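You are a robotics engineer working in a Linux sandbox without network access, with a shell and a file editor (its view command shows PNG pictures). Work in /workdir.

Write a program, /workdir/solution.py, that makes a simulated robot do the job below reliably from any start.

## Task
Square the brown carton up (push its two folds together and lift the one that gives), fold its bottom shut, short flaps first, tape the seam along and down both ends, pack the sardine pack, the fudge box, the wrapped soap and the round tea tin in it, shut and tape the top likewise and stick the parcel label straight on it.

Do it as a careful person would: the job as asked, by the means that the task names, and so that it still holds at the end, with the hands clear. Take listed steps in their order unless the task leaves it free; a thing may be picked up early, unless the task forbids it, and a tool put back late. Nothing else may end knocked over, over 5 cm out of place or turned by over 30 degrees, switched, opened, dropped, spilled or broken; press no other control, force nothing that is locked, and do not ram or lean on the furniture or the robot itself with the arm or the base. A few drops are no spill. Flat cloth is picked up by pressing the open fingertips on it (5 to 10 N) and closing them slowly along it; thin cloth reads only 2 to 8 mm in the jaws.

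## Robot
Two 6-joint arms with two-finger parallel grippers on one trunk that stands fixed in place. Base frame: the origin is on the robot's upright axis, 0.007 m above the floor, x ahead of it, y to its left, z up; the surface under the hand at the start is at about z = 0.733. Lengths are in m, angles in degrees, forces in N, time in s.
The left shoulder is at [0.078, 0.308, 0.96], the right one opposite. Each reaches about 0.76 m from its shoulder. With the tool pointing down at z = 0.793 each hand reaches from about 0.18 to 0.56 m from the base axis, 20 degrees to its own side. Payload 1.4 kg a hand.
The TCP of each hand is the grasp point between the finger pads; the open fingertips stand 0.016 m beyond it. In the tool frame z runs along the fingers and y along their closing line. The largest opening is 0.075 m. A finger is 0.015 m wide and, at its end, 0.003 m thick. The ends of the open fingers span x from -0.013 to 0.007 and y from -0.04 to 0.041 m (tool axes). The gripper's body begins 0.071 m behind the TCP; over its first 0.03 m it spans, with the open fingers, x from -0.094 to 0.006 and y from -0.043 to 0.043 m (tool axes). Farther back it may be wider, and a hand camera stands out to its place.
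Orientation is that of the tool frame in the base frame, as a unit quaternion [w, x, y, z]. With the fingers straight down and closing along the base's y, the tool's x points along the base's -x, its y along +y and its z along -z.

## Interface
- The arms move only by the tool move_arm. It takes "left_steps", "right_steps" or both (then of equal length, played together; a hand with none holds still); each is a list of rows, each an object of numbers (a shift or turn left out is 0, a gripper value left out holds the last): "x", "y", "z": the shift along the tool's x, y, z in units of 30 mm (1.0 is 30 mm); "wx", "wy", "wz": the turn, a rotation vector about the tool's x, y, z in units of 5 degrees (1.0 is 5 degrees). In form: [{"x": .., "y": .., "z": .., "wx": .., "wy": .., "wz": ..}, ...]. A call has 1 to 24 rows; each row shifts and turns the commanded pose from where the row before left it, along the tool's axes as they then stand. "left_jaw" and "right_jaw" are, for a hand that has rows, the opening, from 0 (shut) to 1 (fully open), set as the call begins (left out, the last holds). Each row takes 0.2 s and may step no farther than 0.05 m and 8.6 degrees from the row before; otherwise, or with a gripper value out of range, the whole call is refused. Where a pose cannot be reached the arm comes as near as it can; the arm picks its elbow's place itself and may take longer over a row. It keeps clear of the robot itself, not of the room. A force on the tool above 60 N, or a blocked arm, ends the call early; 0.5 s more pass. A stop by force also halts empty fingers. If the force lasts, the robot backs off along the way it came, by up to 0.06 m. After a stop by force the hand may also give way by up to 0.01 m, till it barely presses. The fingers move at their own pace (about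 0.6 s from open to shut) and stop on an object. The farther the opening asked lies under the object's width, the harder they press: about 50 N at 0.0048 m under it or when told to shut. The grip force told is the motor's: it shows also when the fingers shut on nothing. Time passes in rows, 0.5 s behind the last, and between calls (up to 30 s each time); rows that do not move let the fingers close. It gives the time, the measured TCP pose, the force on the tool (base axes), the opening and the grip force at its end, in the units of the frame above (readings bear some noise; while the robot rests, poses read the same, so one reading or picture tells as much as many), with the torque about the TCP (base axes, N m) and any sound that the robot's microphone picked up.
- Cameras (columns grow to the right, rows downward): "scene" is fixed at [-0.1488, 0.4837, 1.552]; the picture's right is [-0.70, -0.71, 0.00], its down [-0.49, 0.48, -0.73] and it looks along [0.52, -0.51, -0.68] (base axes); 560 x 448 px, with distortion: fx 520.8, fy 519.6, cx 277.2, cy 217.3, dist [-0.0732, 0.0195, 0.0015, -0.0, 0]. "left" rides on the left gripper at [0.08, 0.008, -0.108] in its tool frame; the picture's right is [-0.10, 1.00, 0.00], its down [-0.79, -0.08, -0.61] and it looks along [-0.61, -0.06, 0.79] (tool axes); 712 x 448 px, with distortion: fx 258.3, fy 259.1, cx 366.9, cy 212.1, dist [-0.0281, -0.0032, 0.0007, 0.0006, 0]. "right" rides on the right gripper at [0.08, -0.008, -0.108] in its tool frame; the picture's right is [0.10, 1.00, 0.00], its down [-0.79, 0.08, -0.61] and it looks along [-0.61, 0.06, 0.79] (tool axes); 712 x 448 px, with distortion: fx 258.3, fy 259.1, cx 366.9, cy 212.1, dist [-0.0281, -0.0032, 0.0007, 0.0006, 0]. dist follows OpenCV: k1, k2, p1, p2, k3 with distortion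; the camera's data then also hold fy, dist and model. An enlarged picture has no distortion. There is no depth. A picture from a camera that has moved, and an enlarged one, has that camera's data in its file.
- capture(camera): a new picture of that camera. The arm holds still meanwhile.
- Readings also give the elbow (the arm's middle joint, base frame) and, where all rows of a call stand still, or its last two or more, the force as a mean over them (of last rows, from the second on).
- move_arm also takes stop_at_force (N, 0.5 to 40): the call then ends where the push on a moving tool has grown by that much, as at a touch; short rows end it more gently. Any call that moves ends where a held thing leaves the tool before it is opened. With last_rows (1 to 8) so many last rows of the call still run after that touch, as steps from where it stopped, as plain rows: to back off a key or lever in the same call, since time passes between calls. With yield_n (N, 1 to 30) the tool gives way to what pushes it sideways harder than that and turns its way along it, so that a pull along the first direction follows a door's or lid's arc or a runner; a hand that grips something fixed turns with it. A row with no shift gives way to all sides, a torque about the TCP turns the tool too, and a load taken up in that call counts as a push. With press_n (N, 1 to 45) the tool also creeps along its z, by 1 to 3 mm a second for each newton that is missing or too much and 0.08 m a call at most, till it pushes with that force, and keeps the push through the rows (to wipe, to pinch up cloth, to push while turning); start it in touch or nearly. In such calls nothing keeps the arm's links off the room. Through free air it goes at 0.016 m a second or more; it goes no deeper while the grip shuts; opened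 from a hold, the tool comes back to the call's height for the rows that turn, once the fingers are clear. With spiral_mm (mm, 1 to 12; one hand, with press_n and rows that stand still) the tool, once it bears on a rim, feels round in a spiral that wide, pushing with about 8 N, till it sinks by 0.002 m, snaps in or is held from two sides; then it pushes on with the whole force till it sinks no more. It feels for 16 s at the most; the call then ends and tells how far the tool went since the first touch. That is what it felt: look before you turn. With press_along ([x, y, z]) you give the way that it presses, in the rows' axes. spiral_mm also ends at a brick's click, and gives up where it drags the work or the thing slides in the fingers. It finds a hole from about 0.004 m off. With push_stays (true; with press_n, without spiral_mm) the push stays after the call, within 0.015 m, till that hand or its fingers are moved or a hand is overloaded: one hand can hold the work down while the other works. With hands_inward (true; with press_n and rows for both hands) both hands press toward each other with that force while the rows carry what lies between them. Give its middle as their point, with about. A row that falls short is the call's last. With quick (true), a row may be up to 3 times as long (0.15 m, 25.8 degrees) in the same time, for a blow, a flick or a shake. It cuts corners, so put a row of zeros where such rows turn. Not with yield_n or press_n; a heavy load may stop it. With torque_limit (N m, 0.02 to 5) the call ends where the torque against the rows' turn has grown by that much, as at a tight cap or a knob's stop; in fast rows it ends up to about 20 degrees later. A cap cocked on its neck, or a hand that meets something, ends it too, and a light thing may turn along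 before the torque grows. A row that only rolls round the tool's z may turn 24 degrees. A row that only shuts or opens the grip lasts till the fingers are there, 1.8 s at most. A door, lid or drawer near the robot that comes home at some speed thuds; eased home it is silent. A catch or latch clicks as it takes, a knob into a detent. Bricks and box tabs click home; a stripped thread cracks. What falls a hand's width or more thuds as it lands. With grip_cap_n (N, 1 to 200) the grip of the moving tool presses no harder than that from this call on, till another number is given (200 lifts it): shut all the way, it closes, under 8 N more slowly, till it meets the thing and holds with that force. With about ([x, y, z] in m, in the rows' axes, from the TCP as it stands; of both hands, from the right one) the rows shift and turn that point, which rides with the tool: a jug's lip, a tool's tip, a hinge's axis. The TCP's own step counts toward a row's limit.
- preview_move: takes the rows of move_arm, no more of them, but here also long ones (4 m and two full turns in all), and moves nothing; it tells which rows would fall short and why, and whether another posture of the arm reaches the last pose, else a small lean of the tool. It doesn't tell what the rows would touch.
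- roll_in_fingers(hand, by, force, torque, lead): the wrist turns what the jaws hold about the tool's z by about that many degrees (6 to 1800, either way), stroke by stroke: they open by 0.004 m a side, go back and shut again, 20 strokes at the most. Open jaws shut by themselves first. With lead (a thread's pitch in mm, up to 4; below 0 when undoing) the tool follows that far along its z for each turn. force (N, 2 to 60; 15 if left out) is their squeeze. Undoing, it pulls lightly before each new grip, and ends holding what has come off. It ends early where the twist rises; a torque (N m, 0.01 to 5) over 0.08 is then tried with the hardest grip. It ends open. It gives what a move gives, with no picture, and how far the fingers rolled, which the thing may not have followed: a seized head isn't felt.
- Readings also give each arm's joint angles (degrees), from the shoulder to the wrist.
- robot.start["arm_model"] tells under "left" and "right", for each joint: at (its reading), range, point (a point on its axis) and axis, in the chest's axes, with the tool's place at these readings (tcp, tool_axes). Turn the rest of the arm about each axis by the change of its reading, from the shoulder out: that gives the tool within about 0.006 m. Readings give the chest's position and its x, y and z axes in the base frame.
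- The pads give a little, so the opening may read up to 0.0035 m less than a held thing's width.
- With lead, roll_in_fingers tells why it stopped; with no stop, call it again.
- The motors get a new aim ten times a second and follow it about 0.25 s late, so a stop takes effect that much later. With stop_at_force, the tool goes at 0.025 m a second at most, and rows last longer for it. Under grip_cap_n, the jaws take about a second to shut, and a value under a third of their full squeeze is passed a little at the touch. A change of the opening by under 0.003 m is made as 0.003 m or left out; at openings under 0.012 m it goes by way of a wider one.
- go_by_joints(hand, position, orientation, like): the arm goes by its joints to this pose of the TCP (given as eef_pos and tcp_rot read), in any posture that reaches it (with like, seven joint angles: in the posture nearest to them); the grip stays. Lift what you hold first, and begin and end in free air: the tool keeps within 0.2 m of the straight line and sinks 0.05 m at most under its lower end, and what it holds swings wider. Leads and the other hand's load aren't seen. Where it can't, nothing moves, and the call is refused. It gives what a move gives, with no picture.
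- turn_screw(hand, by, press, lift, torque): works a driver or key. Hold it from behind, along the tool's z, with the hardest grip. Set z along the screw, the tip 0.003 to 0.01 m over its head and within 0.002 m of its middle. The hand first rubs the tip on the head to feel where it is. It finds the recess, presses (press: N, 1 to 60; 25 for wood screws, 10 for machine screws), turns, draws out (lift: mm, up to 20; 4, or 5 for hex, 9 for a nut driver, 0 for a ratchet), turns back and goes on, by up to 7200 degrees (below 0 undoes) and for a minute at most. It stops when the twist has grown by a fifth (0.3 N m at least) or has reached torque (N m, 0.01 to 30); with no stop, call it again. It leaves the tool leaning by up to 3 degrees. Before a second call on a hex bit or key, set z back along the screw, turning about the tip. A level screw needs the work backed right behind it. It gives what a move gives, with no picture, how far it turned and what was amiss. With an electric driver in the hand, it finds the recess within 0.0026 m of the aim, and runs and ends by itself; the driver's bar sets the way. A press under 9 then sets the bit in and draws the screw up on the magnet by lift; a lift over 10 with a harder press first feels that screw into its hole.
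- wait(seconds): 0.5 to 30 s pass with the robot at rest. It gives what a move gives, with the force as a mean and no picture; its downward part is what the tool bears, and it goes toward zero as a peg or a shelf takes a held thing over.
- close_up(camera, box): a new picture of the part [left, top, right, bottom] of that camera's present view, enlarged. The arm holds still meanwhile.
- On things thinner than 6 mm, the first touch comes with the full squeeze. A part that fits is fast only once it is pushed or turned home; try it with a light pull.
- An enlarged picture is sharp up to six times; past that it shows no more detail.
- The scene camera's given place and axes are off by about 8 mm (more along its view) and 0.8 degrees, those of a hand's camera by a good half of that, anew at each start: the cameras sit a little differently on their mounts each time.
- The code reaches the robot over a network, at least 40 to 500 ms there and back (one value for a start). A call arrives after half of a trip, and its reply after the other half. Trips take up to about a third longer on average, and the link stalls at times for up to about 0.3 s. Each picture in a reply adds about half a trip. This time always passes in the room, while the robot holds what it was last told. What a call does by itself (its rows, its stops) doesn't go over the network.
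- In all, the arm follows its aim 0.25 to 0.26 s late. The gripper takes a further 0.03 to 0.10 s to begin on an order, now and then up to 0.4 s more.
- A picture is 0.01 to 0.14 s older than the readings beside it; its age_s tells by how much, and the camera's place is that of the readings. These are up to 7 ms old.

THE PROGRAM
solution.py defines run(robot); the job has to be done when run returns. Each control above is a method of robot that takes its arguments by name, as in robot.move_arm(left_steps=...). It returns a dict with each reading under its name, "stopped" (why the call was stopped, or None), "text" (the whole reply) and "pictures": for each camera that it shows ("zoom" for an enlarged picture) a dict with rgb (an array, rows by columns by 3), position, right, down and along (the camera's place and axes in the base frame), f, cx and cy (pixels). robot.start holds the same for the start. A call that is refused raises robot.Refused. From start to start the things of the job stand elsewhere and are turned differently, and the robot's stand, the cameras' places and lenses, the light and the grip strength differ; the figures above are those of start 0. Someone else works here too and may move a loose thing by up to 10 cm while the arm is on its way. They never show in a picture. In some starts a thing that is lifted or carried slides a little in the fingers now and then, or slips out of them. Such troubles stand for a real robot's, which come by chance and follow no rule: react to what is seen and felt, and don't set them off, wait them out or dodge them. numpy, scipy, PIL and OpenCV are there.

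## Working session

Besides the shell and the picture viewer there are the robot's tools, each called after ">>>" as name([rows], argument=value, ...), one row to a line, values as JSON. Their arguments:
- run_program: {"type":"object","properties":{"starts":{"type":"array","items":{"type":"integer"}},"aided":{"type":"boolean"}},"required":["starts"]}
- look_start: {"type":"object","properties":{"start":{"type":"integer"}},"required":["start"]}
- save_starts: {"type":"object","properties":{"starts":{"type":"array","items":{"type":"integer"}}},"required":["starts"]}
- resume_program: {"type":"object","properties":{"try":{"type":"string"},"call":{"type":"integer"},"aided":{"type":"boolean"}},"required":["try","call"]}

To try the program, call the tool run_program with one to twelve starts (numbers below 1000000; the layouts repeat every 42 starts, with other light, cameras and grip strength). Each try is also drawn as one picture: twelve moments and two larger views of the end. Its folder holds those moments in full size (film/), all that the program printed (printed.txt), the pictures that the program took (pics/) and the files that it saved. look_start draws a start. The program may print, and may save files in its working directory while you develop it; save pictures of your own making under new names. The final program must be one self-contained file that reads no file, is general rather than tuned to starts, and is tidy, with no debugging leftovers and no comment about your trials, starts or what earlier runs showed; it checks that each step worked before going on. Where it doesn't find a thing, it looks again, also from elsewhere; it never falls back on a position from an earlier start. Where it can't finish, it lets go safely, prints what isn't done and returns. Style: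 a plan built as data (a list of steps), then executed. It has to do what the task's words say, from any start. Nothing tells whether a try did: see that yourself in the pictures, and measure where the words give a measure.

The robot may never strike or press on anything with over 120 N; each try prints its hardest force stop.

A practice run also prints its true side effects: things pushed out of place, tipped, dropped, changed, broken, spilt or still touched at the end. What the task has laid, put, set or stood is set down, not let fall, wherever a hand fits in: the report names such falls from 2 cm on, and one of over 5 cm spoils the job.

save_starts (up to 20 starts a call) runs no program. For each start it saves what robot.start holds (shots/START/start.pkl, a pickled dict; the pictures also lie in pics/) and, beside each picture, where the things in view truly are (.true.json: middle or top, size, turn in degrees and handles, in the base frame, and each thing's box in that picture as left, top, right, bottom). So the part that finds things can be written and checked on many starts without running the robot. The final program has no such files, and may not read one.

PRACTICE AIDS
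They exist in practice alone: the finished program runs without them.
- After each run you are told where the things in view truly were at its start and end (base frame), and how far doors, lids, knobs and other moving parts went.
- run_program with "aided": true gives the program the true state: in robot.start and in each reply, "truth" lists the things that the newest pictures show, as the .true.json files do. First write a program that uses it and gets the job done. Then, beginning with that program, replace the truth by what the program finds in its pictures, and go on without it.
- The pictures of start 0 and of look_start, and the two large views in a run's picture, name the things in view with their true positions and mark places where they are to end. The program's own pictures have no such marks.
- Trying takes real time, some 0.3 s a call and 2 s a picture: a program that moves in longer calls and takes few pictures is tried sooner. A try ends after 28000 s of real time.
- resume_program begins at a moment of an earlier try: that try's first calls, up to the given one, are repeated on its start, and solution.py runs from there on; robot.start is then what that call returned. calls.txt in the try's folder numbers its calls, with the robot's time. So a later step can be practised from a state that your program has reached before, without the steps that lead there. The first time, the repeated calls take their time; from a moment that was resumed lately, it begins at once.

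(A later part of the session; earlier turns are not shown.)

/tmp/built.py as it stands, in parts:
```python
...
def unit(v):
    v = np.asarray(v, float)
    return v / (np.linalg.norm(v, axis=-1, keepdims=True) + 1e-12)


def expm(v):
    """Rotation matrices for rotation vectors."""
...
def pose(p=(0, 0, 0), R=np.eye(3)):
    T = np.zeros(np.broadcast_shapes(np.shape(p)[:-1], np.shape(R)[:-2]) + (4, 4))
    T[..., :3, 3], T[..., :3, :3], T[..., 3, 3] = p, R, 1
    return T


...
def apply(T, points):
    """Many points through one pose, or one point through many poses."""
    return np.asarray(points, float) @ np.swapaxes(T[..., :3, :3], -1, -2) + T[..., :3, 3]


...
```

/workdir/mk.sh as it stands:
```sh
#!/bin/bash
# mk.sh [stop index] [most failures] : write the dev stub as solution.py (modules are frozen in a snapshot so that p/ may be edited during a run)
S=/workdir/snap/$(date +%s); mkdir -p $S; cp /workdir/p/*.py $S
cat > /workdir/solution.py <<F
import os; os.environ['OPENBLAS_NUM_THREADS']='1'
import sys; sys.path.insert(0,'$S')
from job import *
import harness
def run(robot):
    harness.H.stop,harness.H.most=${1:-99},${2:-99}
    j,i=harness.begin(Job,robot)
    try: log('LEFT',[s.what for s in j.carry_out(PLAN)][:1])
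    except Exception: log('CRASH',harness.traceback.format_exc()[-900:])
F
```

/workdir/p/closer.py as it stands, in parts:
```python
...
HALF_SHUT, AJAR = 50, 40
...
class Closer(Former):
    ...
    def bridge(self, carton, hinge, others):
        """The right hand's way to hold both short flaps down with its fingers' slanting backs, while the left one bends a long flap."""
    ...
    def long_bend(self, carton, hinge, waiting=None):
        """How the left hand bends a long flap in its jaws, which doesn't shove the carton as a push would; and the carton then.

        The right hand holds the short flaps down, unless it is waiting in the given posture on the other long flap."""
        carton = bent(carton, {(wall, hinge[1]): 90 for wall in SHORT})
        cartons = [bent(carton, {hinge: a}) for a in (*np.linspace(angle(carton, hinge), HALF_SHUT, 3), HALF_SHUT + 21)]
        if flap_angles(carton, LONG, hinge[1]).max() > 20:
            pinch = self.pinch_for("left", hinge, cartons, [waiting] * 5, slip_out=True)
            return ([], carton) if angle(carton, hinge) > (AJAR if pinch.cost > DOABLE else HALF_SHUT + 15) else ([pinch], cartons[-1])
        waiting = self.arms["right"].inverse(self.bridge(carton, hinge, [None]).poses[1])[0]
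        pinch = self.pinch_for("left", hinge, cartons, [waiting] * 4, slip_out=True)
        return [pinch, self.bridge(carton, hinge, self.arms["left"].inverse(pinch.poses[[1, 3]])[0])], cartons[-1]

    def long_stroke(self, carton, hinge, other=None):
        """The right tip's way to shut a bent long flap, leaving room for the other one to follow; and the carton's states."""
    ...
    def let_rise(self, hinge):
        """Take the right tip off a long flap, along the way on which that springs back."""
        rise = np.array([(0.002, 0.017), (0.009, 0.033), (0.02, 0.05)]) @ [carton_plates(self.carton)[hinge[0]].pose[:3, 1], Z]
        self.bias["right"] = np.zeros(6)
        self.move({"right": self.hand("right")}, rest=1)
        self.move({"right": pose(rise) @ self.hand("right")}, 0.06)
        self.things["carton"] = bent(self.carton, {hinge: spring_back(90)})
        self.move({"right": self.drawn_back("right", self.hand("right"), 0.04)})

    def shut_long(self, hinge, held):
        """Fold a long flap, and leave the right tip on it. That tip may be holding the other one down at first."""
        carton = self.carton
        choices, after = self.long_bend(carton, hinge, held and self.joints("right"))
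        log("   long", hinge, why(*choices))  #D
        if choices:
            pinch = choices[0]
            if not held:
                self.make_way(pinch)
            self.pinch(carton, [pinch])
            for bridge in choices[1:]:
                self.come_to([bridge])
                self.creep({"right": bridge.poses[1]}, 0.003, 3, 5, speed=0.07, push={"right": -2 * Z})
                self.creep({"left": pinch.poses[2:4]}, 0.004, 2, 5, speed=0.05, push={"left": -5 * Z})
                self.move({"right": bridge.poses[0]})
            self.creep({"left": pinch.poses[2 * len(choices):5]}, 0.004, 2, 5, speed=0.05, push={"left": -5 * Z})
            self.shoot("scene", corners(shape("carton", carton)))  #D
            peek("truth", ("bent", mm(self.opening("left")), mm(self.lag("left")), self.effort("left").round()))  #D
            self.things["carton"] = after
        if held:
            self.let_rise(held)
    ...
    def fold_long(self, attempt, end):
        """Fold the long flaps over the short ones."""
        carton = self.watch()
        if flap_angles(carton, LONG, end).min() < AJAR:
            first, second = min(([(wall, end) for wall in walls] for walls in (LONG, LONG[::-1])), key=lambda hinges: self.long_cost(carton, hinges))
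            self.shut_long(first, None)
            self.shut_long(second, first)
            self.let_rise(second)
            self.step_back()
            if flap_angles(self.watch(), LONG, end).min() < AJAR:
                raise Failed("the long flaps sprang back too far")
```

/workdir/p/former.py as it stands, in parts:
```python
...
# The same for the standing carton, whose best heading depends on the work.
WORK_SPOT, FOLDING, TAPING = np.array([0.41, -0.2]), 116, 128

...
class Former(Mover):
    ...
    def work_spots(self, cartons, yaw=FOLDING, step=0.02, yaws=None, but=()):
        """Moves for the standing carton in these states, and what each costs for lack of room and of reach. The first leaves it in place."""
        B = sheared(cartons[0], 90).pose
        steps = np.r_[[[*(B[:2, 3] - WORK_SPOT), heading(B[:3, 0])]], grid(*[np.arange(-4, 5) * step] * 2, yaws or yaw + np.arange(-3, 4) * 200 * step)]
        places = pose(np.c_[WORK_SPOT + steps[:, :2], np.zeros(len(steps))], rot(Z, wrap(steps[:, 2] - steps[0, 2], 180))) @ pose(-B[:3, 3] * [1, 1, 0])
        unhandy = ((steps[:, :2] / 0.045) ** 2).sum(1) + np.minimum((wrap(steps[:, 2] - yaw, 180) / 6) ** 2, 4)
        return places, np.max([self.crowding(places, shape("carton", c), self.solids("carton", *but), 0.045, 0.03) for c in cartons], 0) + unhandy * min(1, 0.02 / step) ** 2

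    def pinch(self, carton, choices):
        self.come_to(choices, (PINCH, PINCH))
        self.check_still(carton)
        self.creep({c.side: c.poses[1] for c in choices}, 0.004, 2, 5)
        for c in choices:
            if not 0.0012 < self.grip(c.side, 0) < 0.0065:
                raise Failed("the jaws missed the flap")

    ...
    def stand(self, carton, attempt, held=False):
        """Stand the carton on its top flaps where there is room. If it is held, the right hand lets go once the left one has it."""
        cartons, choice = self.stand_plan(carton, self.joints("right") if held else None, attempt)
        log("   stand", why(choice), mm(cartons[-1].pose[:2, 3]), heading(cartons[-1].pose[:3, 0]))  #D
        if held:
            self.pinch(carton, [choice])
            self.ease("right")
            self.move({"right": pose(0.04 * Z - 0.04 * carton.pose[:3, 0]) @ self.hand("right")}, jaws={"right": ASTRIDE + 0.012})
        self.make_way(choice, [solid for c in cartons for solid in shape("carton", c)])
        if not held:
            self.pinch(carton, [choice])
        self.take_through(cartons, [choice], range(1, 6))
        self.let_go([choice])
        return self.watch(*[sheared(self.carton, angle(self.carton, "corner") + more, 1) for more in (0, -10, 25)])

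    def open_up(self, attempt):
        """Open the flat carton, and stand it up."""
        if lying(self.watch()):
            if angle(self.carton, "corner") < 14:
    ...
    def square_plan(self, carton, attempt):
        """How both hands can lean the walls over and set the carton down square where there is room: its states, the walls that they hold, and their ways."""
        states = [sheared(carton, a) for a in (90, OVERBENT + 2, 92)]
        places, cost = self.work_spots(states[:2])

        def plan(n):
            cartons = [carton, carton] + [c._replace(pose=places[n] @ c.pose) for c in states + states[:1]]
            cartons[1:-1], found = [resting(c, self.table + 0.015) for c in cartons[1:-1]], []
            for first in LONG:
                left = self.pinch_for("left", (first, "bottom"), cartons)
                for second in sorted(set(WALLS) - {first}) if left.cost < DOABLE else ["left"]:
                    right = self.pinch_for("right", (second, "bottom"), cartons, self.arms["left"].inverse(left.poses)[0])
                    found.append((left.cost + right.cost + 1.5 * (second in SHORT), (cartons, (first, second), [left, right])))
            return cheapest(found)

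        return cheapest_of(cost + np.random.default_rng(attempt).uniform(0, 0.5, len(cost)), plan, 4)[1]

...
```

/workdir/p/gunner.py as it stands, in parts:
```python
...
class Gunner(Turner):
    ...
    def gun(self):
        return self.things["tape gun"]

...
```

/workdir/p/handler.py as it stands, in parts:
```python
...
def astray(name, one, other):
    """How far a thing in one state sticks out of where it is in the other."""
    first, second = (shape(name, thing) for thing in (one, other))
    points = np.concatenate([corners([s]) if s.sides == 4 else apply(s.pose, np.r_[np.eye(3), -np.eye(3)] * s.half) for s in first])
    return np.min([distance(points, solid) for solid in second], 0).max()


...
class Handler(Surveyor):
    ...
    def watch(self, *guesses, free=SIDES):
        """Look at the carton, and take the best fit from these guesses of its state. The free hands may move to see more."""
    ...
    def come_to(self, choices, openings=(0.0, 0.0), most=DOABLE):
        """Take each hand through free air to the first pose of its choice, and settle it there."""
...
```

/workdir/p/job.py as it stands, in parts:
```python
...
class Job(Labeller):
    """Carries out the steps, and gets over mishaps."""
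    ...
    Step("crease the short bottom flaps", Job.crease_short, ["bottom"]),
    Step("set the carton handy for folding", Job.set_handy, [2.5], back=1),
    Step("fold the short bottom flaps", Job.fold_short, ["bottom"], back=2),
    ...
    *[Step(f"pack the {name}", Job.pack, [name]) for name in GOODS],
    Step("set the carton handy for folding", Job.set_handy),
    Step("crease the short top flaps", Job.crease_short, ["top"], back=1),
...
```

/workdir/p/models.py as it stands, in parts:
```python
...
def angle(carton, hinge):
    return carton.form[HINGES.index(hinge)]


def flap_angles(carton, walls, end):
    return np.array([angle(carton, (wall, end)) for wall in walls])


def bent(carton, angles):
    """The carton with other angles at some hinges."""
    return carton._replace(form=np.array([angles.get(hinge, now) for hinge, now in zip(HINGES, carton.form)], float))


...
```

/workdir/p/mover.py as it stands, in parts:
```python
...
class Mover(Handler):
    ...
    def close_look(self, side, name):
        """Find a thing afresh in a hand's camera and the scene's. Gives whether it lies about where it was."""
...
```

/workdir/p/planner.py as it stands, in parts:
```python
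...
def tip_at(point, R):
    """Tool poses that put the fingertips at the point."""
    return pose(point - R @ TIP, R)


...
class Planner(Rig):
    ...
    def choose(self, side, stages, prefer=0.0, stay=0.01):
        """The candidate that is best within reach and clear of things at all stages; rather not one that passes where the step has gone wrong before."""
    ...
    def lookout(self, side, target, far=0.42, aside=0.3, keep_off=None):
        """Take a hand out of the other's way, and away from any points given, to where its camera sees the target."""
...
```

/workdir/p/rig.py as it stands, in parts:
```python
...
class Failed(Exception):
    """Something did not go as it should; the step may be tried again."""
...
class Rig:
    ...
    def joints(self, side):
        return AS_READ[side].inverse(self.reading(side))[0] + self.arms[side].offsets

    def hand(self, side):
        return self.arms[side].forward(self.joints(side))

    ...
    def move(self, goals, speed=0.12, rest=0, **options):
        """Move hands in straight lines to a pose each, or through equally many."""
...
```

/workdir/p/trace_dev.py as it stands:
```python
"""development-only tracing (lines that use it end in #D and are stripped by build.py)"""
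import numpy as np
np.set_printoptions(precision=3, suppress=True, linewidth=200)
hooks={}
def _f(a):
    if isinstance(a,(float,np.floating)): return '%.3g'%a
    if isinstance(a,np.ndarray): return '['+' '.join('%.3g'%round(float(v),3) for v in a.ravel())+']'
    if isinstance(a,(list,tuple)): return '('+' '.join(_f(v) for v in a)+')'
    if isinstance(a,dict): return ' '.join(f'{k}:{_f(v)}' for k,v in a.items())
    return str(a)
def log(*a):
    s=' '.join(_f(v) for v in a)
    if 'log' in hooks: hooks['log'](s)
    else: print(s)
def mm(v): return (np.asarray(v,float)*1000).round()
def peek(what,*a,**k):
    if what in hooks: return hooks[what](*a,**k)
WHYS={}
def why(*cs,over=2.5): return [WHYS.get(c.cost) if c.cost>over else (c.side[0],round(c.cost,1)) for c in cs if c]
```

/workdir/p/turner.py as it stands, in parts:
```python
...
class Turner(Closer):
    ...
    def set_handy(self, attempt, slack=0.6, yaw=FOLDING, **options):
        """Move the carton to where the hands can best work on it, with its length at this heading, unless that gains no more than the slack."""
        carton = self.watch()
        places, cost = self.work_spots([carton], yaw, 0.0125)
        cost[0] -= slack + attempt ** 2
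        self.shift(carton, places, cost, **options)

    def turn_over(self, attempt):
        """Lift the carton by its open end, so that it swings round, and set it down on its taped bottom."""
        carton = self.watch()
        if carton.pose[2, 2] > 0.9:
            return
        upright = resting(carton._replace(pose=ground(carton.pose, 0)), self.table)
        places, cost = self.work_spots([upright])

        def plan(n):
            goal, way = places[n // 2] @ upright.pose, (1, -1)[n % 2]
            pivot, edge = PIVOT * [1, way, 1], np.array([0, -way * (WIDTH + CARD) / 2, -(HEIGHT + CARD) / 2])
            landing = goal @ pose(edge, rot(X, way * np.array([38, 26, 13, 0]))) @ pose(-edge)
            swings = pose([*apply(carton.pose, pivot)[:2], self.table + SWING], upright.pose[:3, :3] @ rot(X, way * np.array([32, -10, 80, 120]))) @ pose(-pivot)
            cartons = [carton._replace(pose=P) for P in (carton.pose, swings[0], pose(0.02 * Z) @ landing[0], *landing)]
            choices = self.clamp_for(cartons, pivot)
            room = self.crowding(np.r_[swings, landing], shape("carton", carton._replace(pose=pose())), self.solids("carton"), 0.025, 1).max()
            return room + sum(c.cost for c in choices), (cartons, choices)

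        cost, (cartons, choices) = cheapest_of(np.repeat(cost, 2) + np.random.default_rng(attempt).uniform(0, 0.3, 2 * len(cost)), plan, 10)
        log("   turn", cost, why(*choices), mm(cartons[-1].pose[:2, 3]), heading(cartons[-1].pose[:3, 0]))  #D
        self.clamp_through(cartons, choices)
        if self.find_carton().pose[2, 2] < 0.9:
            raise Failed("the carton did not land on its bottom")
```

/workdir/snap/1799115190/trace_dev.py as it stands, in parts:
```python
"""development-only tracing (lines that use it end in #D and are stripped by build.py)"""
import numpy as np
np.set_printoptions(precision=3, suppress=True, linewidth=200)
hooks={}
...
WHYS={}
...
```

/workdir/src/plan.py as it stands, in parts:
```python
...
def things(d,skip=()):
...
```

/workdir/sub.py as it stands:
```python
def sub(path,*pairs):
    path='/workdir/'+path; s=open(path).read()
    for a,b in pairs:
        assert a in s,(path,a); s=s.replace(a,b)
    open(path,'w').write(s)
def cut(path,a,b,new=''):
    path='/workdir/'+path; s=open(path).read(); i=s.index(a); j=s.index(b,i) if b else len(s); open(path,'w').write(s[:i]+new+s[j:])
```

```bash
cd /workdir; cat > e1.py <<'EOF'
from sub import *
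sub('p/former.py',
("""        places, cost = self.work_spots(states[:2])
""","""        places, cost = self.work_spots(states[:2], SQUARING)
"""),
("WORK_SPOT, FOLDING, TAPING = np.array([0.41, -0.2]), 116, 128","WORK_SPOT, SQUARING, FOLDING, TAPING = np.array([0.41, -0.2]), 112, 116, 128"))
sub('p/closer.py',
("(AJAR if pinch.cost > DOABLE else HALF_SHUT + 15)","np.interp(pinch.cost, (FAIR, 1.7 * FAIR, DOABLE), (HALF_SHUT + 15, HALF_SHUT - 3, AJAR))"),
("""        self.move({"right": pose(rise) @ self.hand("right")}, 0.06)
""","""        hand, swings = self.hand("right"), np.array([0, 0.04, 0.08])
        outward = np.outer(swings, unit(np.cross(hand[:3, 3] - SHOULDER["right"], Z)))
        stages = [Stage(tip_at(apply(hand, TIP) + up, expm(n * outward) @ hand[:3, :3]), 0, ()) for n, up in enumerate(rise, 1)]
        self.move({"right": self.choose("right", stages, 40 * swings, 0).poses}, 0.06)
"""),
("""            pinch = choices[0]
            if not held:
""","""            pinch = choices[0]
            if choices[-1].cost > DOABLE + 2:
                raise Failed("the hands lack room at the long flaps")
            if not held:
"""),
("                self.come_to([bridge])\n","                self.come_to([bridge], most=np.inf)\n"),
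("""        if held:
            self.let_rise(held)
        if angle(self.watch(free=()), hinge) < angle(after, hinge) - 14:
            raise Failed("a long flap did not bend")
        stroke, cartons = self.long_stroke(self.carton, hinge, self.joints("left"))
        self.come_to([stroke])
""","""        try:
            if held:
                self.let_rise(held)
            if angle(self.watch(free=()), hinge) < angle(after, hinge) - 14:
                raise Failed("a long flap did not bend")
            stroke, cartons = self.long_stroke(self.carton, hinge, self.joints("left"))
            self.come_to([stroke])
        except Failed:
            # A bent flap clings to the jaws, which would drag the carton along as they leave.
            if choices:
                self.move({"left": pinch.poses[3:1:-1]}, 0.05)
                self.things["carton"] = bent(self.carton, {hinge: AJAR})
            raise
"""),
("""        if flap_angles(carton, LONG, end).min() < AJAR:
            first""","""        if flap_angles(carton, LONG, end).min() < AJAR - min(attempt, 3):
            first"""))
sub('p/turner.py',
("""    def turn_over(self, attempt):
""","""    def set_for_folding(self, attempt, end):
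        \"\"\"Set the carton so that the right hand fits in between its long flaps. The empty one is limp, and moved only at need.\"\"\"
        def cost(carton):
            return max(0, *(self.bridge(carton, (wall, end), [None]).cost - 5.5 for wall in LONG)) * (flap_angles(carton, LONG, end).max() < 20)

        self.set_handy(attempt, 0.6 if self.packed else 2.5, further_cost=cost)

    def turn_over(self, attempt):
"""))
sub('p/job.py',
("""Job.set_handy, [2.5], back=1)""","""Job.set_for_folding, ["bottom"], back=1)"""),
("""for folding", Job.set_handy),""","""for folding", Job.set_for_folding, ["top"]),"""))
EOF
PYTHONPATH=. python3 e1.py; grep -n "set_handy" p/*.py t/smoke.py s.py; cat p/gunner.py; W=200 ./g.sh 130 151 790 1130 | grep -v "seen carton" | sed 's/top \[[^]]*\]//g' | head -70
```

```text
p/taper.py:74:        self.set_handy(attempt, yaw=TAPING, further_cost=cost)
p/turner.py:85:    def set_handy(self, attempt, slack=0.6, yaw=FOLDING, **options):
p/turner.py:97:        self.set_handy(attempt, 0.6 if self.packed else 2.5, further_cost=cost)
t/smoke.py:10: 'turn_over':(.4,-.2,128,180,90,O,C),'pack':(.38,-.2,100,0,90,O,C),'set_handy':(.42,-.25,80,0,90,O,C),'take_label':(.4,-.2,128,0,90,C,C),'lay_label':None,'press_label':None,'haul':(.4,-.2,128,0,90,C,C)}
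from turner import *

# ---------------------------------------------------------------- handling the tape gun

# A way to move the gun: tool poses on it, its width there, the squeeze, the height to carry it at,
# the stance in which to let it go and the one that it ends in.
Haul = namedtuple("Haul", "grips width squeeze rise let_go ends", defaults=[GUN_STANCES[0]] * 2)


def gun_grips(for_taping):
    """Tool poses on the gun's handle, and what each costs. For taping, the hand's camera has to be over the roll."""
    tilt, ahead = (grid(range(14, 30, 3), [1]) if for_taping else grid(range(-5, 36, 5), (1, -1))).T
    return pose(-0.004 * Z, rot(Y, -tilt) @ axes(-Z, ahead[:, None] * X)), ((tilt - 20) / (9 if for_taping else 40)) ** 2


def gun_hauls(gun):
    """The ways to handle a gun whose handle the upright hand cannot use, the best first.

    If it stands, it is taken by its roll and tipped over. On its wrong side, it is stood up. Else it is dragged: by its handle,
    with a hand that leans to reach farther and grips so lightly that the gun stays flat, or by its roller."""
    if abs(gun.pose[2, 2]) < 0.5:
        tilt, way = grid(range(-60, 61, 15), (1, -1)).T
        roll, pitch = max(GUN_STANCES, key=lambda stance: gun_stance(0, *stance)[2, :3] @ gun.pose[2, :3])
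        grips = pose(ROLL * [1, 1, 0], axes(-gun.pose[2, :3] * [1, 1, 0], y=way[:, None] * Z) @ rot(Y, tilt)) @ pose(-0.028 * Z)
        return [Haul(grips, 0.056, 200, 0.02, (roll / 2, pitch), (0, pitch))]
    yaw, tilt = grid((-20, 0, 20, 160, 180, 200), range(-44, 45, 22)).T
    by_roller = pose(R=rot(Z, yaw) @ axes(-Z * np.sign(gun.pose[2, 2]), y=Y) @ rot(Y, tilt)) @ pose(-0.006 * Z), 2 * ROLLER, 200, 0.003
    handle = gun_grips(False)[0]
    if gun.pose[2, 2] < 0:
        return [Haul(GUN_HOLD @ turn(X, 180) @ handle, 0.022, 200, 0.06, *[GUN_STANCES[2]] * 2), Haul(*by_roller, *[GUN_STANCES[1]] * 2)]
    leaning = np.concatenate([GUN_HOLD @ pose(0.002 * Z, rot(X, lean)) @ handle[:14] for lean in (-26, -18, 18, 26)])
    return [Haul(leaning, 0.028, 16, 0), Haul(*by_roller)]


class Gunner(Turner):
    """Moves the tape gun with the right hand, also from wherever it has fallen."""

    @property
    def gun(self):
        return self.things["tape gun"]

    def find_gun(self):
        self.things["tape gun"] = self.hunt("tape gun")

    def gun_amiss(self):
        """How far the gun lies from its place, and by how much it is turned."""
        return gap(*(gun.pose @ pose(GUN_MIDDLE) for gun in (self.gun, self.home["tape gun"])))

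    def gun_places(self, steps):
        """Level frames for the gun, shifted and turned about its roll from where it belongs, and what each costs for lack of room."""
        gun = self.home["tape gun"]
        roll = apply(gun.pose, ROLL)
        places = pose(roll + steps * [1, 1, 0], rot(Z, steps[:, 2])) @ pose(-roll)
        return places @ gun.pose @ GUN_HOLD, self.crowding(places, shape("tape gun", gun), self.solids("tape gun"), 0.03, 0.03)

    def gun_cost(self, errand):
        """What it costs to take the gun by its handle for an errand. That is of no use unless it lies on its proper side."""
        return self.pick_plan("right", errand)[0] if self.gun.pose[2, 2] > 0.5 else np.inf

    def haul_plan(self, haul, target):
        """The best way to bring the gun nearer to the target with this haul, the jaws' opening for it, and the gun's pose after it."""
        gun, others = self.gun, self.solids("tape gun")
        (here, there), pace = (np.r_[apply(P, ROLL)[:2], heading(P[:3, 0])] for P in (gun.pose, target)), np.array([0.05, 0.05, 20])
        steps = there + pace * (np.round((here - there) / pace) + grid(range(-5, 3), range(-3, 4), range(-5, 6)))
        goals, rests, flat = (pose(steps * [1, 1, 0], rot(Z, steps[:, 2])) @ gun_stance(self.table, *stance) for stance in (haul.let_go, haul.ends, (0, 0)))
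        costs = sum(gap(flat @ part, target @ part)[0] for part in (pose(), GUN_HOLD, pose(HANDLE))) / 0.15
        for poses in (blend(gun.pose, goals, 0.33), blend(gun.pose, goals, 0.67), rests):
            costs += 0.2 * self.crowding(poses @ inv(gun.pose), shape("tape gun", gun), others, 0.03, 0.06)
        n, k, lean = grid(np.argsort(costs)[:150], range(len(haul.grips)), (0, -14, 14)).astype(int).T
        first, opening = gun.pose @ haul.grips[k] @ turn(X, lean), min(OPEN, haul.width + 0.03)
        last = goals[n] @ haul.grips[k] @ turn(X, lean * (haul.squeeze < 50))
        carried = [first, *(pose(haul.rise * Z) @ blend(first, last, part) for part in (0, 0.5, 1)), last, last @ pose(-0.07 * Z)]
        stages = [Stage(pose(0.05 * Z) @ first @ pose(-0.025 * Z), opening, self.solids())] + [Stage(poses, opening, others) for poses in carried]
        awkward = np.abs(lean) / 14 + 1 + first[:, 2, 2] + 20 * np.maximum(0, np.abs(first[:, 2, 1]) - 0.55)
        choice = self.choose("right", stages, np.sqrt(3 * (costs[n] - costs.min())) + awkward)
        return choice, opening, rests[n[choice.index]]

    def haul_gun(self, target):
        """Bring the gun one step nearer to lying at the target."""
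        gun = self.gun
        plans = [(*self.haul_plan(haul, target), haul) for haul in gun_hauls(gun)]
        choice, opening, rest, haul = min(plans, key=lambda plan: max(plan[0].cost, 1.5 * FAIR))
        log("   haul", haul.width, haul.let_go, why(choice), mm(apply(rest, ROLL)), heading(rest[:3, 0]), mm(apply(target, ROLL)), choice.poses[1][2, 1])  #D
        self.make_way(choice)
        self.come_to([choice], [opening])
        if self.close_look("right", "tape gun"):
            self.seize("right", "tape gun", self.gun.pose @ inv(gun.pose) @ choice.poses[1], haul.width, haul.squeeze)
            self.load["right"] = Load(weight=GUN_WEIGHT * (haul.rise > 0.01), middle=apply(inv(choice.poses[1]) @ gun.pose, GUN_MIDDLE))
            self.move({"right": choice.poses[2:5]}, 0.07 if haul.rise else 0.04)
            self.creep({"right": choice.poses[5]}, 0.004, 1 if haul.rise else 3, 6, speed=GENTLY)
            log("   hauled", mm(self.opening("right")), mm(self.lag("right")), self.effort("right").round())  #D
            self.release("right", opening)
            self.things["tape gun"] = Thing(rest)
            self.move({"right": choice.poses[6]}, GENTLY, grip_cap_n=200)
            self.lookout("right", apply(rest, GUN_MIDDLE), 0.4, -1)
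            self.close_look("right", "tape gun")

    def move_gun(self, errand):
        """Lay the gun at one of the errand's goals. Haul it while it lies so that its handle is of no use."""
        target = errand.goals[errand.costs.argmin()] @ inv(GUN_HOLD)
        for _ in range(5):
            if self.gun_cost(errand) < 2 * FAIR:
                break
            self.haul_gun(target)
            if astray("tape gun", self.gun, Thing(target)) < 0.035 and self.gun.pose[2, 2] > 0.5:
                return
        self.put(self.take(errand, ["right"]), errand)
        self.close_look("right", "tape gun")

    def clear_fold(self, attempt):
        """Lay the gun aside, if it alone keeps the right hand from the flat carton's fold."""
        if lying(self.carton) and angle(self.carton, "corner") < 14:
            hemmed, free = (self.fold_push("right", self.carton, (FLAT, 25, 60, 88), but=[*GOODS, *more]) for more in ([], ["tape gun"]))
            log("   clear fold", hemmed.cost, free.cost)  #D
            if free.cost < FAIR and hemmed.cost > free.cost + FAIR:
                steps = grid(np.arange(-0.14, 0.05, 0.02), np.arange(-0.16, 0, 0.02), range(-10, 31, 10))
                goals, costs = self.gun_places(steps)
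                guns = goals @ inv(GUN_HOLD)
                costs += np.linalg.norm(steps / [0.15, 0.15, 90], axis=1) + self.crowding(
                    guns, shape("tape gun", Thing(pose())), [Solid(ground(self.carton.pose, self.table) @ SLAB_MIDDLE, SLAB + [0.04, 0, 0.1])], 0.06, 9)
                best = np.argsort(costs)[:40]
                self.move_gun(Errand("tape gun", *gun_grips(False), goals[best], costs[best] - costs.min()))
                self.step_back()

    def take_gun(self, errand):
        """Take the gun for an errand. If the wrist cannot do so where it lies, lay it more handily first."""
        for most in (FAIR, DOABLE, DOABLE):
            if self.gun_cost(errand) < most:
                break
            steps = grid(np.arange(-0.12, 0.05, 0.02), np.arange(0, 0.13, 0.02), range(-10, 51, 10))
            goals, costs = self.gun_places(steps)
            costs += self.rate("right", [Stage(goals @ errand.grips[errand.prefer.argmin()], OPEN, self.solids("tape gun"))], stay=0)
            costs += np.linalg.norm(steps / [0.15, 0.15, 90], axis=1)
            best = np.argsort(costs)[:20]
            self.move_gun(Errand("tape gun", *gun_grips(False), goals[best], costs[best] - costs.min()))
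        self.take(errand, ["right"])

    def return_gun(self, attempt):
        """Lay the gun back where it belongs; by way of another grip, if the wrist cannot do so with this one."""
        steps = grid(np.arange(-0.12, 0.05, 0.01), np.arange(-0.02, 0.13, 0.01), range(-15, 51, 5))
        goals, costs = self.gun_places(steps)
        amiss = np.linalg.norm(steps / [0.028, 0.028, 17], axis=1)
        near = Errand("tape gun", *gun_grips(False), goals, costs - costs.min() + np.minimum(amiss, 1) ** 2 + 2 * (amiss > 1) + 0.1 * amiss)
        if self.load["right"].name:
            self.check_held("right")
            self.put("right", near)
            self.close_look("right", "tape gun")
        for again in (True, True, False):
            far, turned = self.gun_amiss()
            log("   gun is off by", mm(far), turned)  #D
            if far < 0.035 and turned < 21:
                return
            if again:
                self.move_gun(near._replace(goals=goals[amiss < 1], costs=amiss[amiss < 1] ** 2))
        raise Failed("the tape gun is not back in its place")
795 gripped tape gun 37 28 14.6
799 hauled 36 [-9 1 -6] [-1 -5 -4]
805 seen tape gun 0.76/0.76 376 [587 -826 29] 19 ERR [1 -1 5] 0.9 []
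805 haul 0.028 (0 0) ((r 1.8)) [441 -797 771] 24.8 [441 -797 772] -0.51
809 seen tape gun 0.64/0.64 261 [588 -824 30] 19 ERR [1 1 5] 0.5 []
815 gripped tape gun 38 28 11.3
819 hauled 36 [-4 3 -8] [-3 1 -3]
825 seen tape gun 0.76/0.76 364 [583 -841 29] 15 ERR [3 1 5] 1 []
825 haul 0.028 (0 0) ((r 1.6)) [441 -797 771] 24.8 [441 -797 772] -0.51
830 seen tape gun 0.66/0.66 260 [582 -841 30] 15 ERR [2 1 5] 0.6 []
836 gripped tape gun 38 28 11
840 hauled 36 [-5 5 -7] [-3 3 -2]
846 seen tape gun 0.77/0.77 364 [581 -860 29] 10 ERR [3 4 5] 1.6 []
846 haul 0.028 (0 0) ((r 1.6)) [441 -797 771] 24.8 [441 -797 772] -0.51
851 seen tape gun 0.67/0.67 249 [580 -862 29] 9 ERR [2 2 5] 1.1 []
857 gripped tape gun 38 28 11.5
861 hauled 35 [-5 7 -10] [-2 3 -3]
867 seen tape gun 0.77/0.77 368 [582 -872 29] 8 ERR [4 3 5] 1.5 []
867 haul 0.028 (0 0) ((r 2)) [441 -797 771] 24.8 [441 -797 772] -0.51
871 seen tape gun 0.66/0.66 242 [581 -873 30] 8 ERR [2 2 5] 0.8 []
877 gripped tape gun 37 28 13.6
881 hauled 36 [-3 9 -12] [-2 3 -3]
887 seen tape gun 0.77/0.77 360 [576 -891 29] 2 ERR [4 3 5] 1.4 []
887 pick tape gun ((right 56.7 margin -4 lack [0 0.1] q [-70 85 -76 58 27 118]))
887 FAILED return_gun the right hand lacks reach or room (return_gun:154 move_gun:107 take:117 come_to:182)
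890 at failure TRUE [426 -184 132] yaw 130 roll 180 pitch 0 c 89  bot [90 90 90 90]
907 gun is off by 48 22.4
907 haul 0.028 (0 0) ((r 2)) [441 -797 771] 24.8 [441 -797 772] -0.509
912 seen tape gun 0.68/0.68 236 [574 -893 30] 2 ERR [2 1 5] 0.9 []
918 gripped tape gun 39 28 12.7
922 hauled 36 [-5 13 -18] [-2 3 -4]
928 seen tape gun 0.79/0.79 376 [577 -907 31] 1 ERR [0 -0 6] 1.1 []
928 haul 0.028 (0 0) ((r 2.5)) [441 -797 771] 24.8 [441 -797 772] -0.51
933 seen tape gun 0.68/0.68 233 [578 -905 31] 1 ERR [2 1 6] 0.5 []
939 FAILED return_gun the jaws missed the tape gun (return_gun:154 move_gun:104 haul_gun:87 seize:104)
942 at failure TRUE [426 -184 132] yaw 130 roll 180 pitch 0 c 89  bot [90 90 90 90]
959 gun is off by 56 24.3
959 haul 0.028 (0 0) ((right 3.16 margin 3 lack [0 0 0 0 0 0 0] q [-64 69 -50 42 3 112])) [441 -747 771] 24.8 [441 -797 772] 0.441
963 seen tape gun 0.72/0.72 255 [573 -919 31] -5 ERR [3 1 6] 1.2 []
963 haul 0.028 (0 0) ((r 2.3)) [441 -797 771] 24.8 [441 -797 772] -0.512
969 seen tape gun 0.68/0.68 221 [574 -918 31] -5 ERR [3 3 7] 1.4 []
975 gripped tape gun 38 28 14.1
979 strain right:(113 21) 1
979 hauled 35 [-10 15 -21] [-4 6 -5]
985 seen tape gun 0.79/0.79 376 [583 -921 30] 0 ERR [1 1 6] 1.8 []
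985 haul 0.028 (0 0) ((right 4.47 margin 9 lack [0 0.1 0.1 0.2 0.3 0.3 0] q [-57 63 -34 14 1 -60])) [441 -797 771] 24.8 [441 -797 772] -0.624
989 seen tape gun 0.68/0.68 214 [584 -919 30] -1 ERR [2 2 6] 1.1 []
995 FAILED return_gun the jaws missed the tape gun (return_gun:154 move_gun:104 haul_gun:87 seize:104)
998 at failure TRUE [426 -184 132] yaw 130 roll -180 pitch 0 c 89  bot [90 90 90 90]
1014 gun is off by 69 25.7
1014 haul 0.028 (0 0) ((right 4.91 margin 2 lack [0 0.3 0.3 0.5 0.6 0.6 0] q [-67 71 -49 36 13 112])) [441 -747 771] 24.8 [441 -797 772] 0.441
1019 seen tape gun 0.71/0.71 270 [585 -930 31] -2 ERR [1 1 6] 0.6 []
1025 gripped tape gun 35 28 13.2
1029 hauled 27 [-3 11 -15] [1 1 -5]
1035 seen tape gun 0.78/0.78 381 [570 -796 29] 17 ERR [-2 3 5] 1.5 []
1035 haul 0.028 (0 0) ((r 1.4)) [441 -797 771] 24.8 [441 -797 772] 0.531
1039 seen tape gun 0.69/0.69 241 [573 -797 29] 16 ERR [1 2 5] 1 []
1045 FAILED return_gun the jaws missed the tape gun (return_gun:154 move_gun:104 haul_gun:87 seize:104)
1048 at failure TRUE [426 -184 132] yaw 130 roll 180 pitch 0 c 89  bot [90 90 90 90]
1063 seen tape gun 0.51/0.51 263 [575 -796 29] 19 ERR [1 1 5] 1.7 []
1063 gun is off by 24 6.09
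1063 STEP 12 return_gun | sim 1613 wall 1751 cpu 178
1069 turn 0.957 ((l 0) (r 0.6)) [429 -199] 116
1081 ([426 -187 134] (([-6 1 -4] [5 -6 2]) ([3 -2 -1] [-6 8 0]))) TRUE [426 -183 132] yaw 130 roll 180 pitch 0 c 89  bot [90 90 90 90]
1084 ([410 -199 127] (([-2 -2 0] [5 -5 2]) ([4 -3 -1] [-6 8 0]))) TRUE [407 -197 119] yaw 132 roll -37 pitch 0 c 89  bot [90 90 90 90]
1087 ([383 -221 116] (([-4 1 -5] [3 -8 -0]) ([-1 -1 -2] [-3 9 0]))) TRUE [383 -221 111] yaw 117 roll -38 pitch 1 c 89  bot [90 90 90 90]
1090 ([383 -221 96] (([-2 2 3] [3 -6 2]) ([-0 -1 -3] [-3 9 -0]))) TRUE [378 -224 88] yaw 118 roll -32 pitch -1 c 89  bot [90 90 90 90]
1092 ([401 -213 86] (([2 3 4] [4 -7 1]) ([-1 -4 -3] [-4 8 0]))) TRUE [395 -215 79] yaw 119 roll -22 pitch -1 c 89  bot [90 90 90 90]
1095 ([417 -205 71] (([3 3 2] [4 -7 0]) ([1 -4 2] [-4 9 -1]))) TRUE [409 -207 62] yaw 119 roll -10 pitch 0 c 89  bot [90 90 90 90]
1098 ([429 -199 53] (([4 4 -2] [5 -8 -0]) ([3 -3 -0] [-1 10 -1]))) TRUE [419 -202 49] yaw 118 roll 1 pitch 0 c 89  bot [90 90 90 90]
```

```bash
cd /workdir; cat > e1.py <<'EOF'
from sub import *
sub('p/gunner.py',
("""            if astray("tape gun", self.gun, Thing(target)) < 0.035 and self.gun.pose[2, 2] > 0.5:
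                return
""","""            far, turned = gap(self.gun.pose @ pose(GUN_MIDDLE), target @ pose(GUN_MIDDLE))
            if far < 0.034 and turned < 17:
                return
"""),
("""            self.lookout("right", apply(rest, GUN_MIDDLE), 0.4, -1)
            self.close_look("right", "tape gun")
""","""            self.lookout("right", apply(rest, GUN_MIDDLE), 0.4, -1)
            self.close_look("right", "tape gun")
            if astray("tape gun", self.gun, Thing(rest)) > 0.8 * astray("tape gun", gun, Thing(rest)):
                self.mishaps.append({"left": self.hand("left"), "right": choice.poses[1]})
"""))
sub('t/smoke.py',("'set_handy':","'set_for_folding':"))
EOF
PYTHONPATH=. python3 e1.py; cat t/smoke.py
```

```text
"""dry run of every step with a fake robot: shows Python errors before a real run"""
from dry import *
from job import *
import trace_dev,traceback
trace_dev.hooks['log']=lambda s:None
def carton(j,x,y,yaw,roll,c,top,bot): j.things['carton']=resting(Thing(pose([x,y,0],rot(Z,yaw)@rot(X,roll)),np.array([c,*top,*bot],float)),j.table)
O,S,C=[0]*4,[90,0,90,0],[90]*4
STATE={'open_up':(.44,-.16,80,90,2,O,O),'square':(.38,-.16,100,180,70,O,O),'crease_short':(.38,-.16,100,180,90,O,O),'fold_short':(.38,-.16,100,180,90,O,[31,0,31,0]),
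 'fold_long':(.38,-.16,105,180,90,O,S),'set_for_taping':(.38,-.16,105,180,90,O,[90,45,90,45]),'tape':(.4,-.2,128,180,90,O,[90,45,90,45]),'return_gun':None,
 'turn_over':(.4,-.2,128,180,90,O,C),'pack':(.38,-.2,100,0,90,O,C),'set_for_folding':(.42,-.25,80,0,90,O,C),'take_label':(.4,-.2,128,0,90,C,C),'lay_label':None,'press_label':None,'haul':(.4,-.2,128,0,90,C,C)}
j=make(Job,3); out=[]; done=set()
def haul(j,a):
    for s in GUN_STANCES:
        j.things['tape gun']=Thing(pose([.5,-.55,0],rot(Z,150))@gun_stance(j.table,*s))
        try: j.haul_gun(j.home["tape gun"].pose)
        except Failed as e: out.append(str(e))
for step in PLAN[1:]+[Step('',haul)]:
    n=step.action.__name__
    if n in done or sys.argv[1:] and n not in sys.argv[1:]: continue
    done.add(n)
    if STATE.get(n): j.load={s:Load() for s in SIDES}; j.things=dict(j.home,**j.things); carton(j,*STATE[n]); j.carefully(j.step_back)
    try: step.action(j,0,*step.arguments); out.append(n+' ok')
    except Failed as e: out.append(f'{n}: {e}')
    except Exception as e: out.append(f"\n {n} CRASH {[f'{f.name}:{f.lineno}' for f in traceback.extract_tb(e.__traceback__)[1:]]} {e}\n")
print('; '.join(out))
```

```bash
cd /workdir; sed -i "s/'set_for_folding':(.42,-.25,80,0,90,O,C)/'set_for_folding':(.445,-.24,122,180,90,O,[31,0,31,0])/" t/smoke.py; cd t; time OPENBLAS_NUM_THREADS=1 python3 smoke.py; cd ..; for r in 124 125 126 127 128 129 130; do rm -rf runs/${r}_*/pics runs/${r}_*/film runs/${r}_*/o*.jpg; done; for d in runs/12[4-9]_* runs/130_*; do case $d in *130_start59) ;; *) rm -f $d/shot*.pkl;; esac; done; ./mk.sh 99 8; find . -type f | wc -l
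```

```text
clear_fold ok; lay_handy ok; open_up: the left hand lacks reach or room; square ok; crease_short ok; set_for_folding ok; fold_short ok; fold_long ok; set_for_taping ok; tape: the tape did not stick all along; return_gun ok; turn_over ok; 
 pack CRASH ['pack:94', 'look_inside:27'] 'NoneType' object is not subscriptable
; take_label: the jaws shut on something thicker than the label; 
 lay_label CRASH ['lay_label:91', 'label_way:16'] 'NoneType' object has no attribute 'pose'
; 
 press_label CRASH ['press_label:124', 'refit:106', 'fit:167'] object of type 'NoneType' has no len()
; the jaws missed the tape gun; the jaws missed the tape gun; the jaws missed the tape gun; haul ok
4574
real	0m39.396s
user	0m36.851s
sys	0m2.425s
```

>>> run_program(starts=[57,102,71,89,98,101,114,150,152,90,120,103], aided=true)

```text
start 57: the program ran to its end; ended at 2623 s after 1552 calls; force stops 0; side effects: none; picture: runs/131_start57/film.png
truly, at the start (base frame, m): sardine pack middle [0.305, 0.254, 0.753], turned 162.0 degrees; brown carton inside top [0.496, -0.146, 0.828], turned -87.0 degrees; fudge box middle [0.329, 0.008, 0.758], turned 166.0 degrees; wrapped soap middle [0.419, 0.175, 0.753], turned -177.0 degrees; round tea tin middle [0.524, 0.046, 0.761], turned -48.0 degrees; parcel label middle [0.548, 0.189, 0.815], turned -80.0 degrees; brown carton left bottom flap middle [0.449, -0.114, 0.749], turned to 0.0 degrees (shut 90.0, open 0.0); brown carton front bottom flap middle [0.447, -0.149, 0.742], turned to 0.0 degrees (shut 90.0, open 0.0); brown carton left wall middle [0.539, -0.108, 0.749], turned to 2.0 degrees (shut 90.0, open 0.0); brown carton back bottom flap middle [0.457, -0.318, 0.751], turned to 0.0 degrees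 (shut 90.0, open 0.0); label feeder middle [0.574, 0.194, 0.777], turned -80.0 degrees; brown carton right bottom flap middle [0.463, -0.353, 0.745], turned to -0.0 degrees (shut 90.0, open 0.0); brown carton back wall middle [0.551, -0.313, 0.751], turned to 178.0 degrees (shut 90.0, open 0.0); brown carton left top flap middle [0.628, -0.103, 0.749], turned to 0.0 degrees (shut 90.0, open 0.0); brown carton right wall middle [0.553, -0.348, 0.745], turned to 2.0 degrees (shut 90.0, open 0.0); brown carton front top flap middle [0.634, -0.138, 0.742], turned to 0.0 degrees (shut 90.0, open 0.0)
truly, at the end (base frame, m): brown carton middle [0.502, -0.155, 0.792], turned -57.0 degrees; parcel label middle [0.433, -0.205, 0.845], turned -145.0 degrees; brown carton back top flap middle [0.395, -0.229, 0.843], turned to 90.1 degrees (shut 90.0, open 0.0); brown carton back wall middle [0.359, -0.253, 0.792], turned to 91.1 degrees (shut 90.0, open 0.0); brown carton right top flap middle [0.473, -0.27, 0.839], turned to 89.9 degrees (shut 90.0, open 0.0); brown carton left top flap middle [0.388, -0.137, 0.839], turned to 89.9 degrees (shut 90.0, open 0.0); brown carton left wall middle [0.363, -0.102, 0.792], turned to 88.9 degrees (shut 90.0, open 0.0); brown carton right wall middle [0.497, -0.306, 0.792], turned to 88.9 degrees (shut 90.0, open 0.0); brown carton back bottom flap middle [0.395, -0.229, 0.742], turned to 90.0 degrees (shut 90.0, open 0.0); brown carton front top flap middle [0.466, -0.178, 0.843], turned to 90.2 degrees (shut 90.0, open 0.0); label feeder middle [0.574, 0.194, 0.777], turned -80.0 degrees; blue tape gun middle [0.569, -0.615, 0.769], turned 1.0 degrees
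truly, parts that move: brown carton left bottom flap turns from 90 (shut) to 0 (open) degrees: 0 at the start, -0.9 to 136.3 on the way, 89.7 at the end; brown carton front bottom flap turns from 90 (shut) to 0 (open) degrees: 0 at the start, -6 to 90.3 on the way, 90 at the end; brown carton left wall turns from 90 (shut) to 0 (open) degrees: 2 at the start, 2 to 135 on the way, 88.9 at the end; brown carton back bottom flap turns from 90 (shut) to 0 (open) degrees: 0 at the start, -16.3 to 90.3 on the way, 90 at the end; brown carton right bottom flap turns from 90 (shut) to 0 (open) degrees: -0 at the start, -0.9 to 130.3 on the way, 89.7 at the end; brown carton back wall turns from 90 (shut) to 0 (open) degrees: 178 at the start, 45 to 178 on the way, 91.1 at the end; brown carton left top flap turns from 90 (shut) to 0 (open) degrees: 0 at the start, 0 to 115.2 on the way, 89.9 at the end; brown carton right wall turns from 90 (shut) to 0 (open) degrees: 2 at the start, 2 to 135 on the way, 88.9 at the end
Could not pack the wrapped soap: the wrapped soap did not get down to its place.

start 102: the program ran to its end; ended at 2531 s after 1553 calls; force stops 0; side effects: none; picture: runs/131_start102/film.png
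truly, at the start (base frame, m): brown carton middle [0.338, -0.18, 0.751], turned -62.0 degrees; sardine pack middle [0.231, 0.266, 0.763], turned -86.0 degrees; brown carton inside top [0.298, -0.201, 0.838], turned -62.0 degrees; fudge box middle [0.352, 0.163, 0.766], turned -98.0 degrees; wrapped soap middle [0.227, -0.002, 0.764], turned 105.0 degrees; round tea tin middle [0.312, 0.02, 0.768], turned 176.0 degrees; parcel label middle [0.485, 0.069, 0.824], turned -88.0 degrees; brown carton left wall middle [0.322, -0.149, 0.758], turned to 2.0 degrees (shut 90.0, open 0.0); brown carton left bottom flap middle [0.242, -0.191, 0.758], turned to 0.0 degrees (shut 90.0, open 0.0); brown carton front bottom flap middle [0.255, -0.224, 0.751], turned to 0.0 degrees (shut 90.0, open 0.0); brown carton left top flap middle [0.401, -0.107, 0.758], turned to 0.0 degrees (shut 90.0, open 0.0); brown carton back wall middle [0.417, -0.331, 0.761], turned to 178.0 degrees (shut 90.0, open 0.0); brown carton back bottom flap middle [0.333, -0.374, 0.761], turned to 0.0 degrees (shut 90.0, open 0.0); brown carton front top flap middle [0.421, -0.137, 0.751], turned to 0.0 degrees (shut 90.0, open 0.0); brown carton right wall middle [0.433, -0.362, 0.754], turned to 2.0 degrees (shut 90.0, open 0.0); label feeder middle [0.511, 0.07, 0.787], turned -88.0 degrees
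truly, at the end (base frame, m): brown carton middle [0.474, -0.148, 0.801], turned -50.0 degrees; parcel label middle [0.407, -0.204, 0.854], turned -141.0 degrees; brown carton back top flap middle [0.374, -0.232, 0.852], turned to 90.2 degrees (shut 90.0, open 0.0); brown carton back wall middle [0.341, -0.26, 0.802], turned to 90.1 degrees (shut 90.0, open 0.0); brown carton right top flap middle [0.458, -0.264, 0.848], turned to 89.9 degrees (shut 90.0, open 0.0); brown carton left top flap middle [0.357, -0.144, 0.848], turned to 89.9 degrees (shut 90.0, open 0.0); brown carton left wall middle [0.329, -0.111, 0.801], turned to 89.9 degrees (shut 90.0, open 0.0); brown carton right wall middle [0.486, -0.297, 0.801], turned to 89.9 degrees (shut 90.0, open 0.0); brown carton back bottom flap middle [0.374, -0.232, 0.751], turned to 90.0 degrees (shut 90.0, open 0.0); brown carton front top flap middle [0.441, -0.176, 0.852], turned to 90.2 degrees (shut 90.0, open 0.0); label feeder middle [0.511, 0.07, 0.787], turned -88.0 degrees; blue tape gun middle [0.447, -0.55, 0.778], turned -3.0 degrees
truly, parts that move: brown carton left wall turns from 90 (shut) to 0 (open) degrees: 2 at the start, 2 to 135 on the way, 89.9 at the end; brown carton left bottom flap turns from 90 (shut) to 0 (open) degrees: 0 at the start, -1.3 to 137.7 on the way, 89.7 at the end; brown carton front bottom flap turns from 90 (shut) to 0 (open) degrees: 0 at the start, -6.3 to 90.3 on the way, 90 at the end; brown carton left top flap turns from 90 (shut) to 0 (open) degrees: 0 at the start, -1.4 to 121.9 on the way, 89.9 at the end; brown carton back wall turns from 90 (shut) to 0 (open) degrees: 178 at the start, 45 to 178 on the way, 90.1 at the end; brown carton back bottom flap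 turns from 90 (shut) to 0 (open) degrees: 0 at the start, -18.8 to 90.3 on the way, 90 at the end; brown carton front top flap turns from 90 (shut) to 0 (open) degrees: 0 at the start, -1.8 to 90.3 on the way, 90.2 at the end; brown carton right wall turns from 90 (shut) to 0 (open) degrees: 2 at the start, 2 to 135 on the way, 89.9 at the end
Could not lay the flat carton handy: stopped in row 6 (left hand): the held thing left the tool; the commanded pose is now the measured one.

start 71: the program ran to its end; ended at 1690 s after 1334 calls; force stops 0; side effects: none; picture: runs/131_start71/film.png
truly, at the start (base frame, m): brown carton middle [0.387, -0.13, 0.74], turned -74.0 degrees; sardine pack middle [0.302, 0.28, 0.752], turned -65.0 degrees; brown carton inside top [0.344, -0.143, 0.826], turned -74.0 degrees; fudge box middle [0.331, 0.145, 0.756], turned 84.0 degrees; wrapped soap middle [0.506, 0.18, 0.752], turned -102.0 degrees; round tea tin middle [0.415, 0.1, 0.759], turned -68.0 degrees; parcel label middle [0.586, 0.116, 0.813], turned -90.0 degrees; brown carton left bottom flap middle [0.291, -0.122, 0.746], turned to 0.0 degrees (shut 90.0, open 0.0); brown carton front bottom flap middle [0.297, -0.157, 0.74], turned to 0.0 degrees (shut 90.0, open 0.0); brown carton left wall middle [0.377, -0.097, 0.746], turned to 2.0 degrees (shut 90.0, open 0.0); brown carton left top flap middle [0.464, -0.072, 0.746], turned to 0.0 degrees (shut 90.0, open 0.0); brown carton back bottom flap middle [0.344, -0.32, 0.749], turned to 0.0 degrees (shut 90.0, open 0.0); brown carton front top flap middle [0.477, -0.104, 0.74], turned to 0.0 degrees (shut 90.0, open 0.0); brown carton back wall middle [0.434, -0.294, 0.749], turned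 to 178.0 degrees (shut 90.0, open 0.0); brown carton back top flap middle [0.525, -0.268, 0.749], turned to 0.0 degrees (shut 90.0, open 0.0)
truly, at the end (base frame, m): brown carton middle [0.479, -0.142, 0.79], turned -51.0 degrees; parcel label middle [0.413, -0.205, 0.843], turned -142.0 degrees; brown carton back top flap middle [0.379, -0.226, 0.841], turned to 90.2 degrees (shut 90.0, open 0.0); brown carton back wall middle [0.346, -0.253, 0.79], turned to 91.0 degrees (shut 90.0, open 0.0); brown carton right top flap middle [0.461, -0.259, 0.837], turned to 89.9 degrees (shut 90.0, open 0.0); brown carton left top flap middle [0.363, -0.136, 0.837], turned to 89.9 degrees (shut 90.0, open 0.0); brown carton left wall middle [0.335, -0.103, 0.79], turned to 89.0 degrees (shut 90.0, open 0.0); brown carton right wall middle [0.489, -0.292, 0.79], turned to 89.0 degrees (shut 90.0, open 0.0); brown carton front top flap middle [0.445, -0.169, 0.841], turned to 90.2 degrees (shut 90.0, open 0.0); blue tape gun middle [0.369, -0.593, 0.767], turned 14.0 degrees; brown carton front bottom flap middle [0.445, -0.169, 0.74], turned to 90.0 degrees (shut 90.0, open 0.0); label feeder middle [0.612, 0.116, 0.775], turned -90.0 degrees
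truly, parts that move: brown carton left bottom flap turns from 90 (shut) to 0 (open) degrees: 0 at the start, -2.2 to 141.4 on the way, 89.7 at the end; brown carton front bottom flap turns from 90 (shut) to 0 (open) degrees: 0 at the start, -5.1 to 90.3 on the way, 90 at the end; brown carton left wall turns from 90 (shut) to 0 (open) degrees: 2 at the start, 2 to 135 on the way, 89 at the end; brown carton left top flap turns from 90 (shut) to 0 (open) degrees: 0 at the start, -1.5 to 121 on the way, 89.9 at the end; brown carton back bottom flap turns from 90 (shut) to 0 (open) degrees: 0 at the start, -16.6 to 90.3 on the way, 90 at the end; brown carton front top flap turns from 90 (shut) to 0 (open) degrees: 0 at the start, -2.5 to 90.3 on the way, 90.2 at the end; brown carton back wall turns from 90 (shut) to 0 (open) degrees: 178 at the start, 45 to 178 on the way, 91 at the end; brown carton back top flap turns from 90 (shut) to 0 (open) degrees: 0 at the start, -0.4 to 90.3 on the way, 90.2 at the end

start 89: the program ran to its end; ended at 2129 s after 1430 calls; force stops 0; side effects: none; picture: runs/131_start89/film.png
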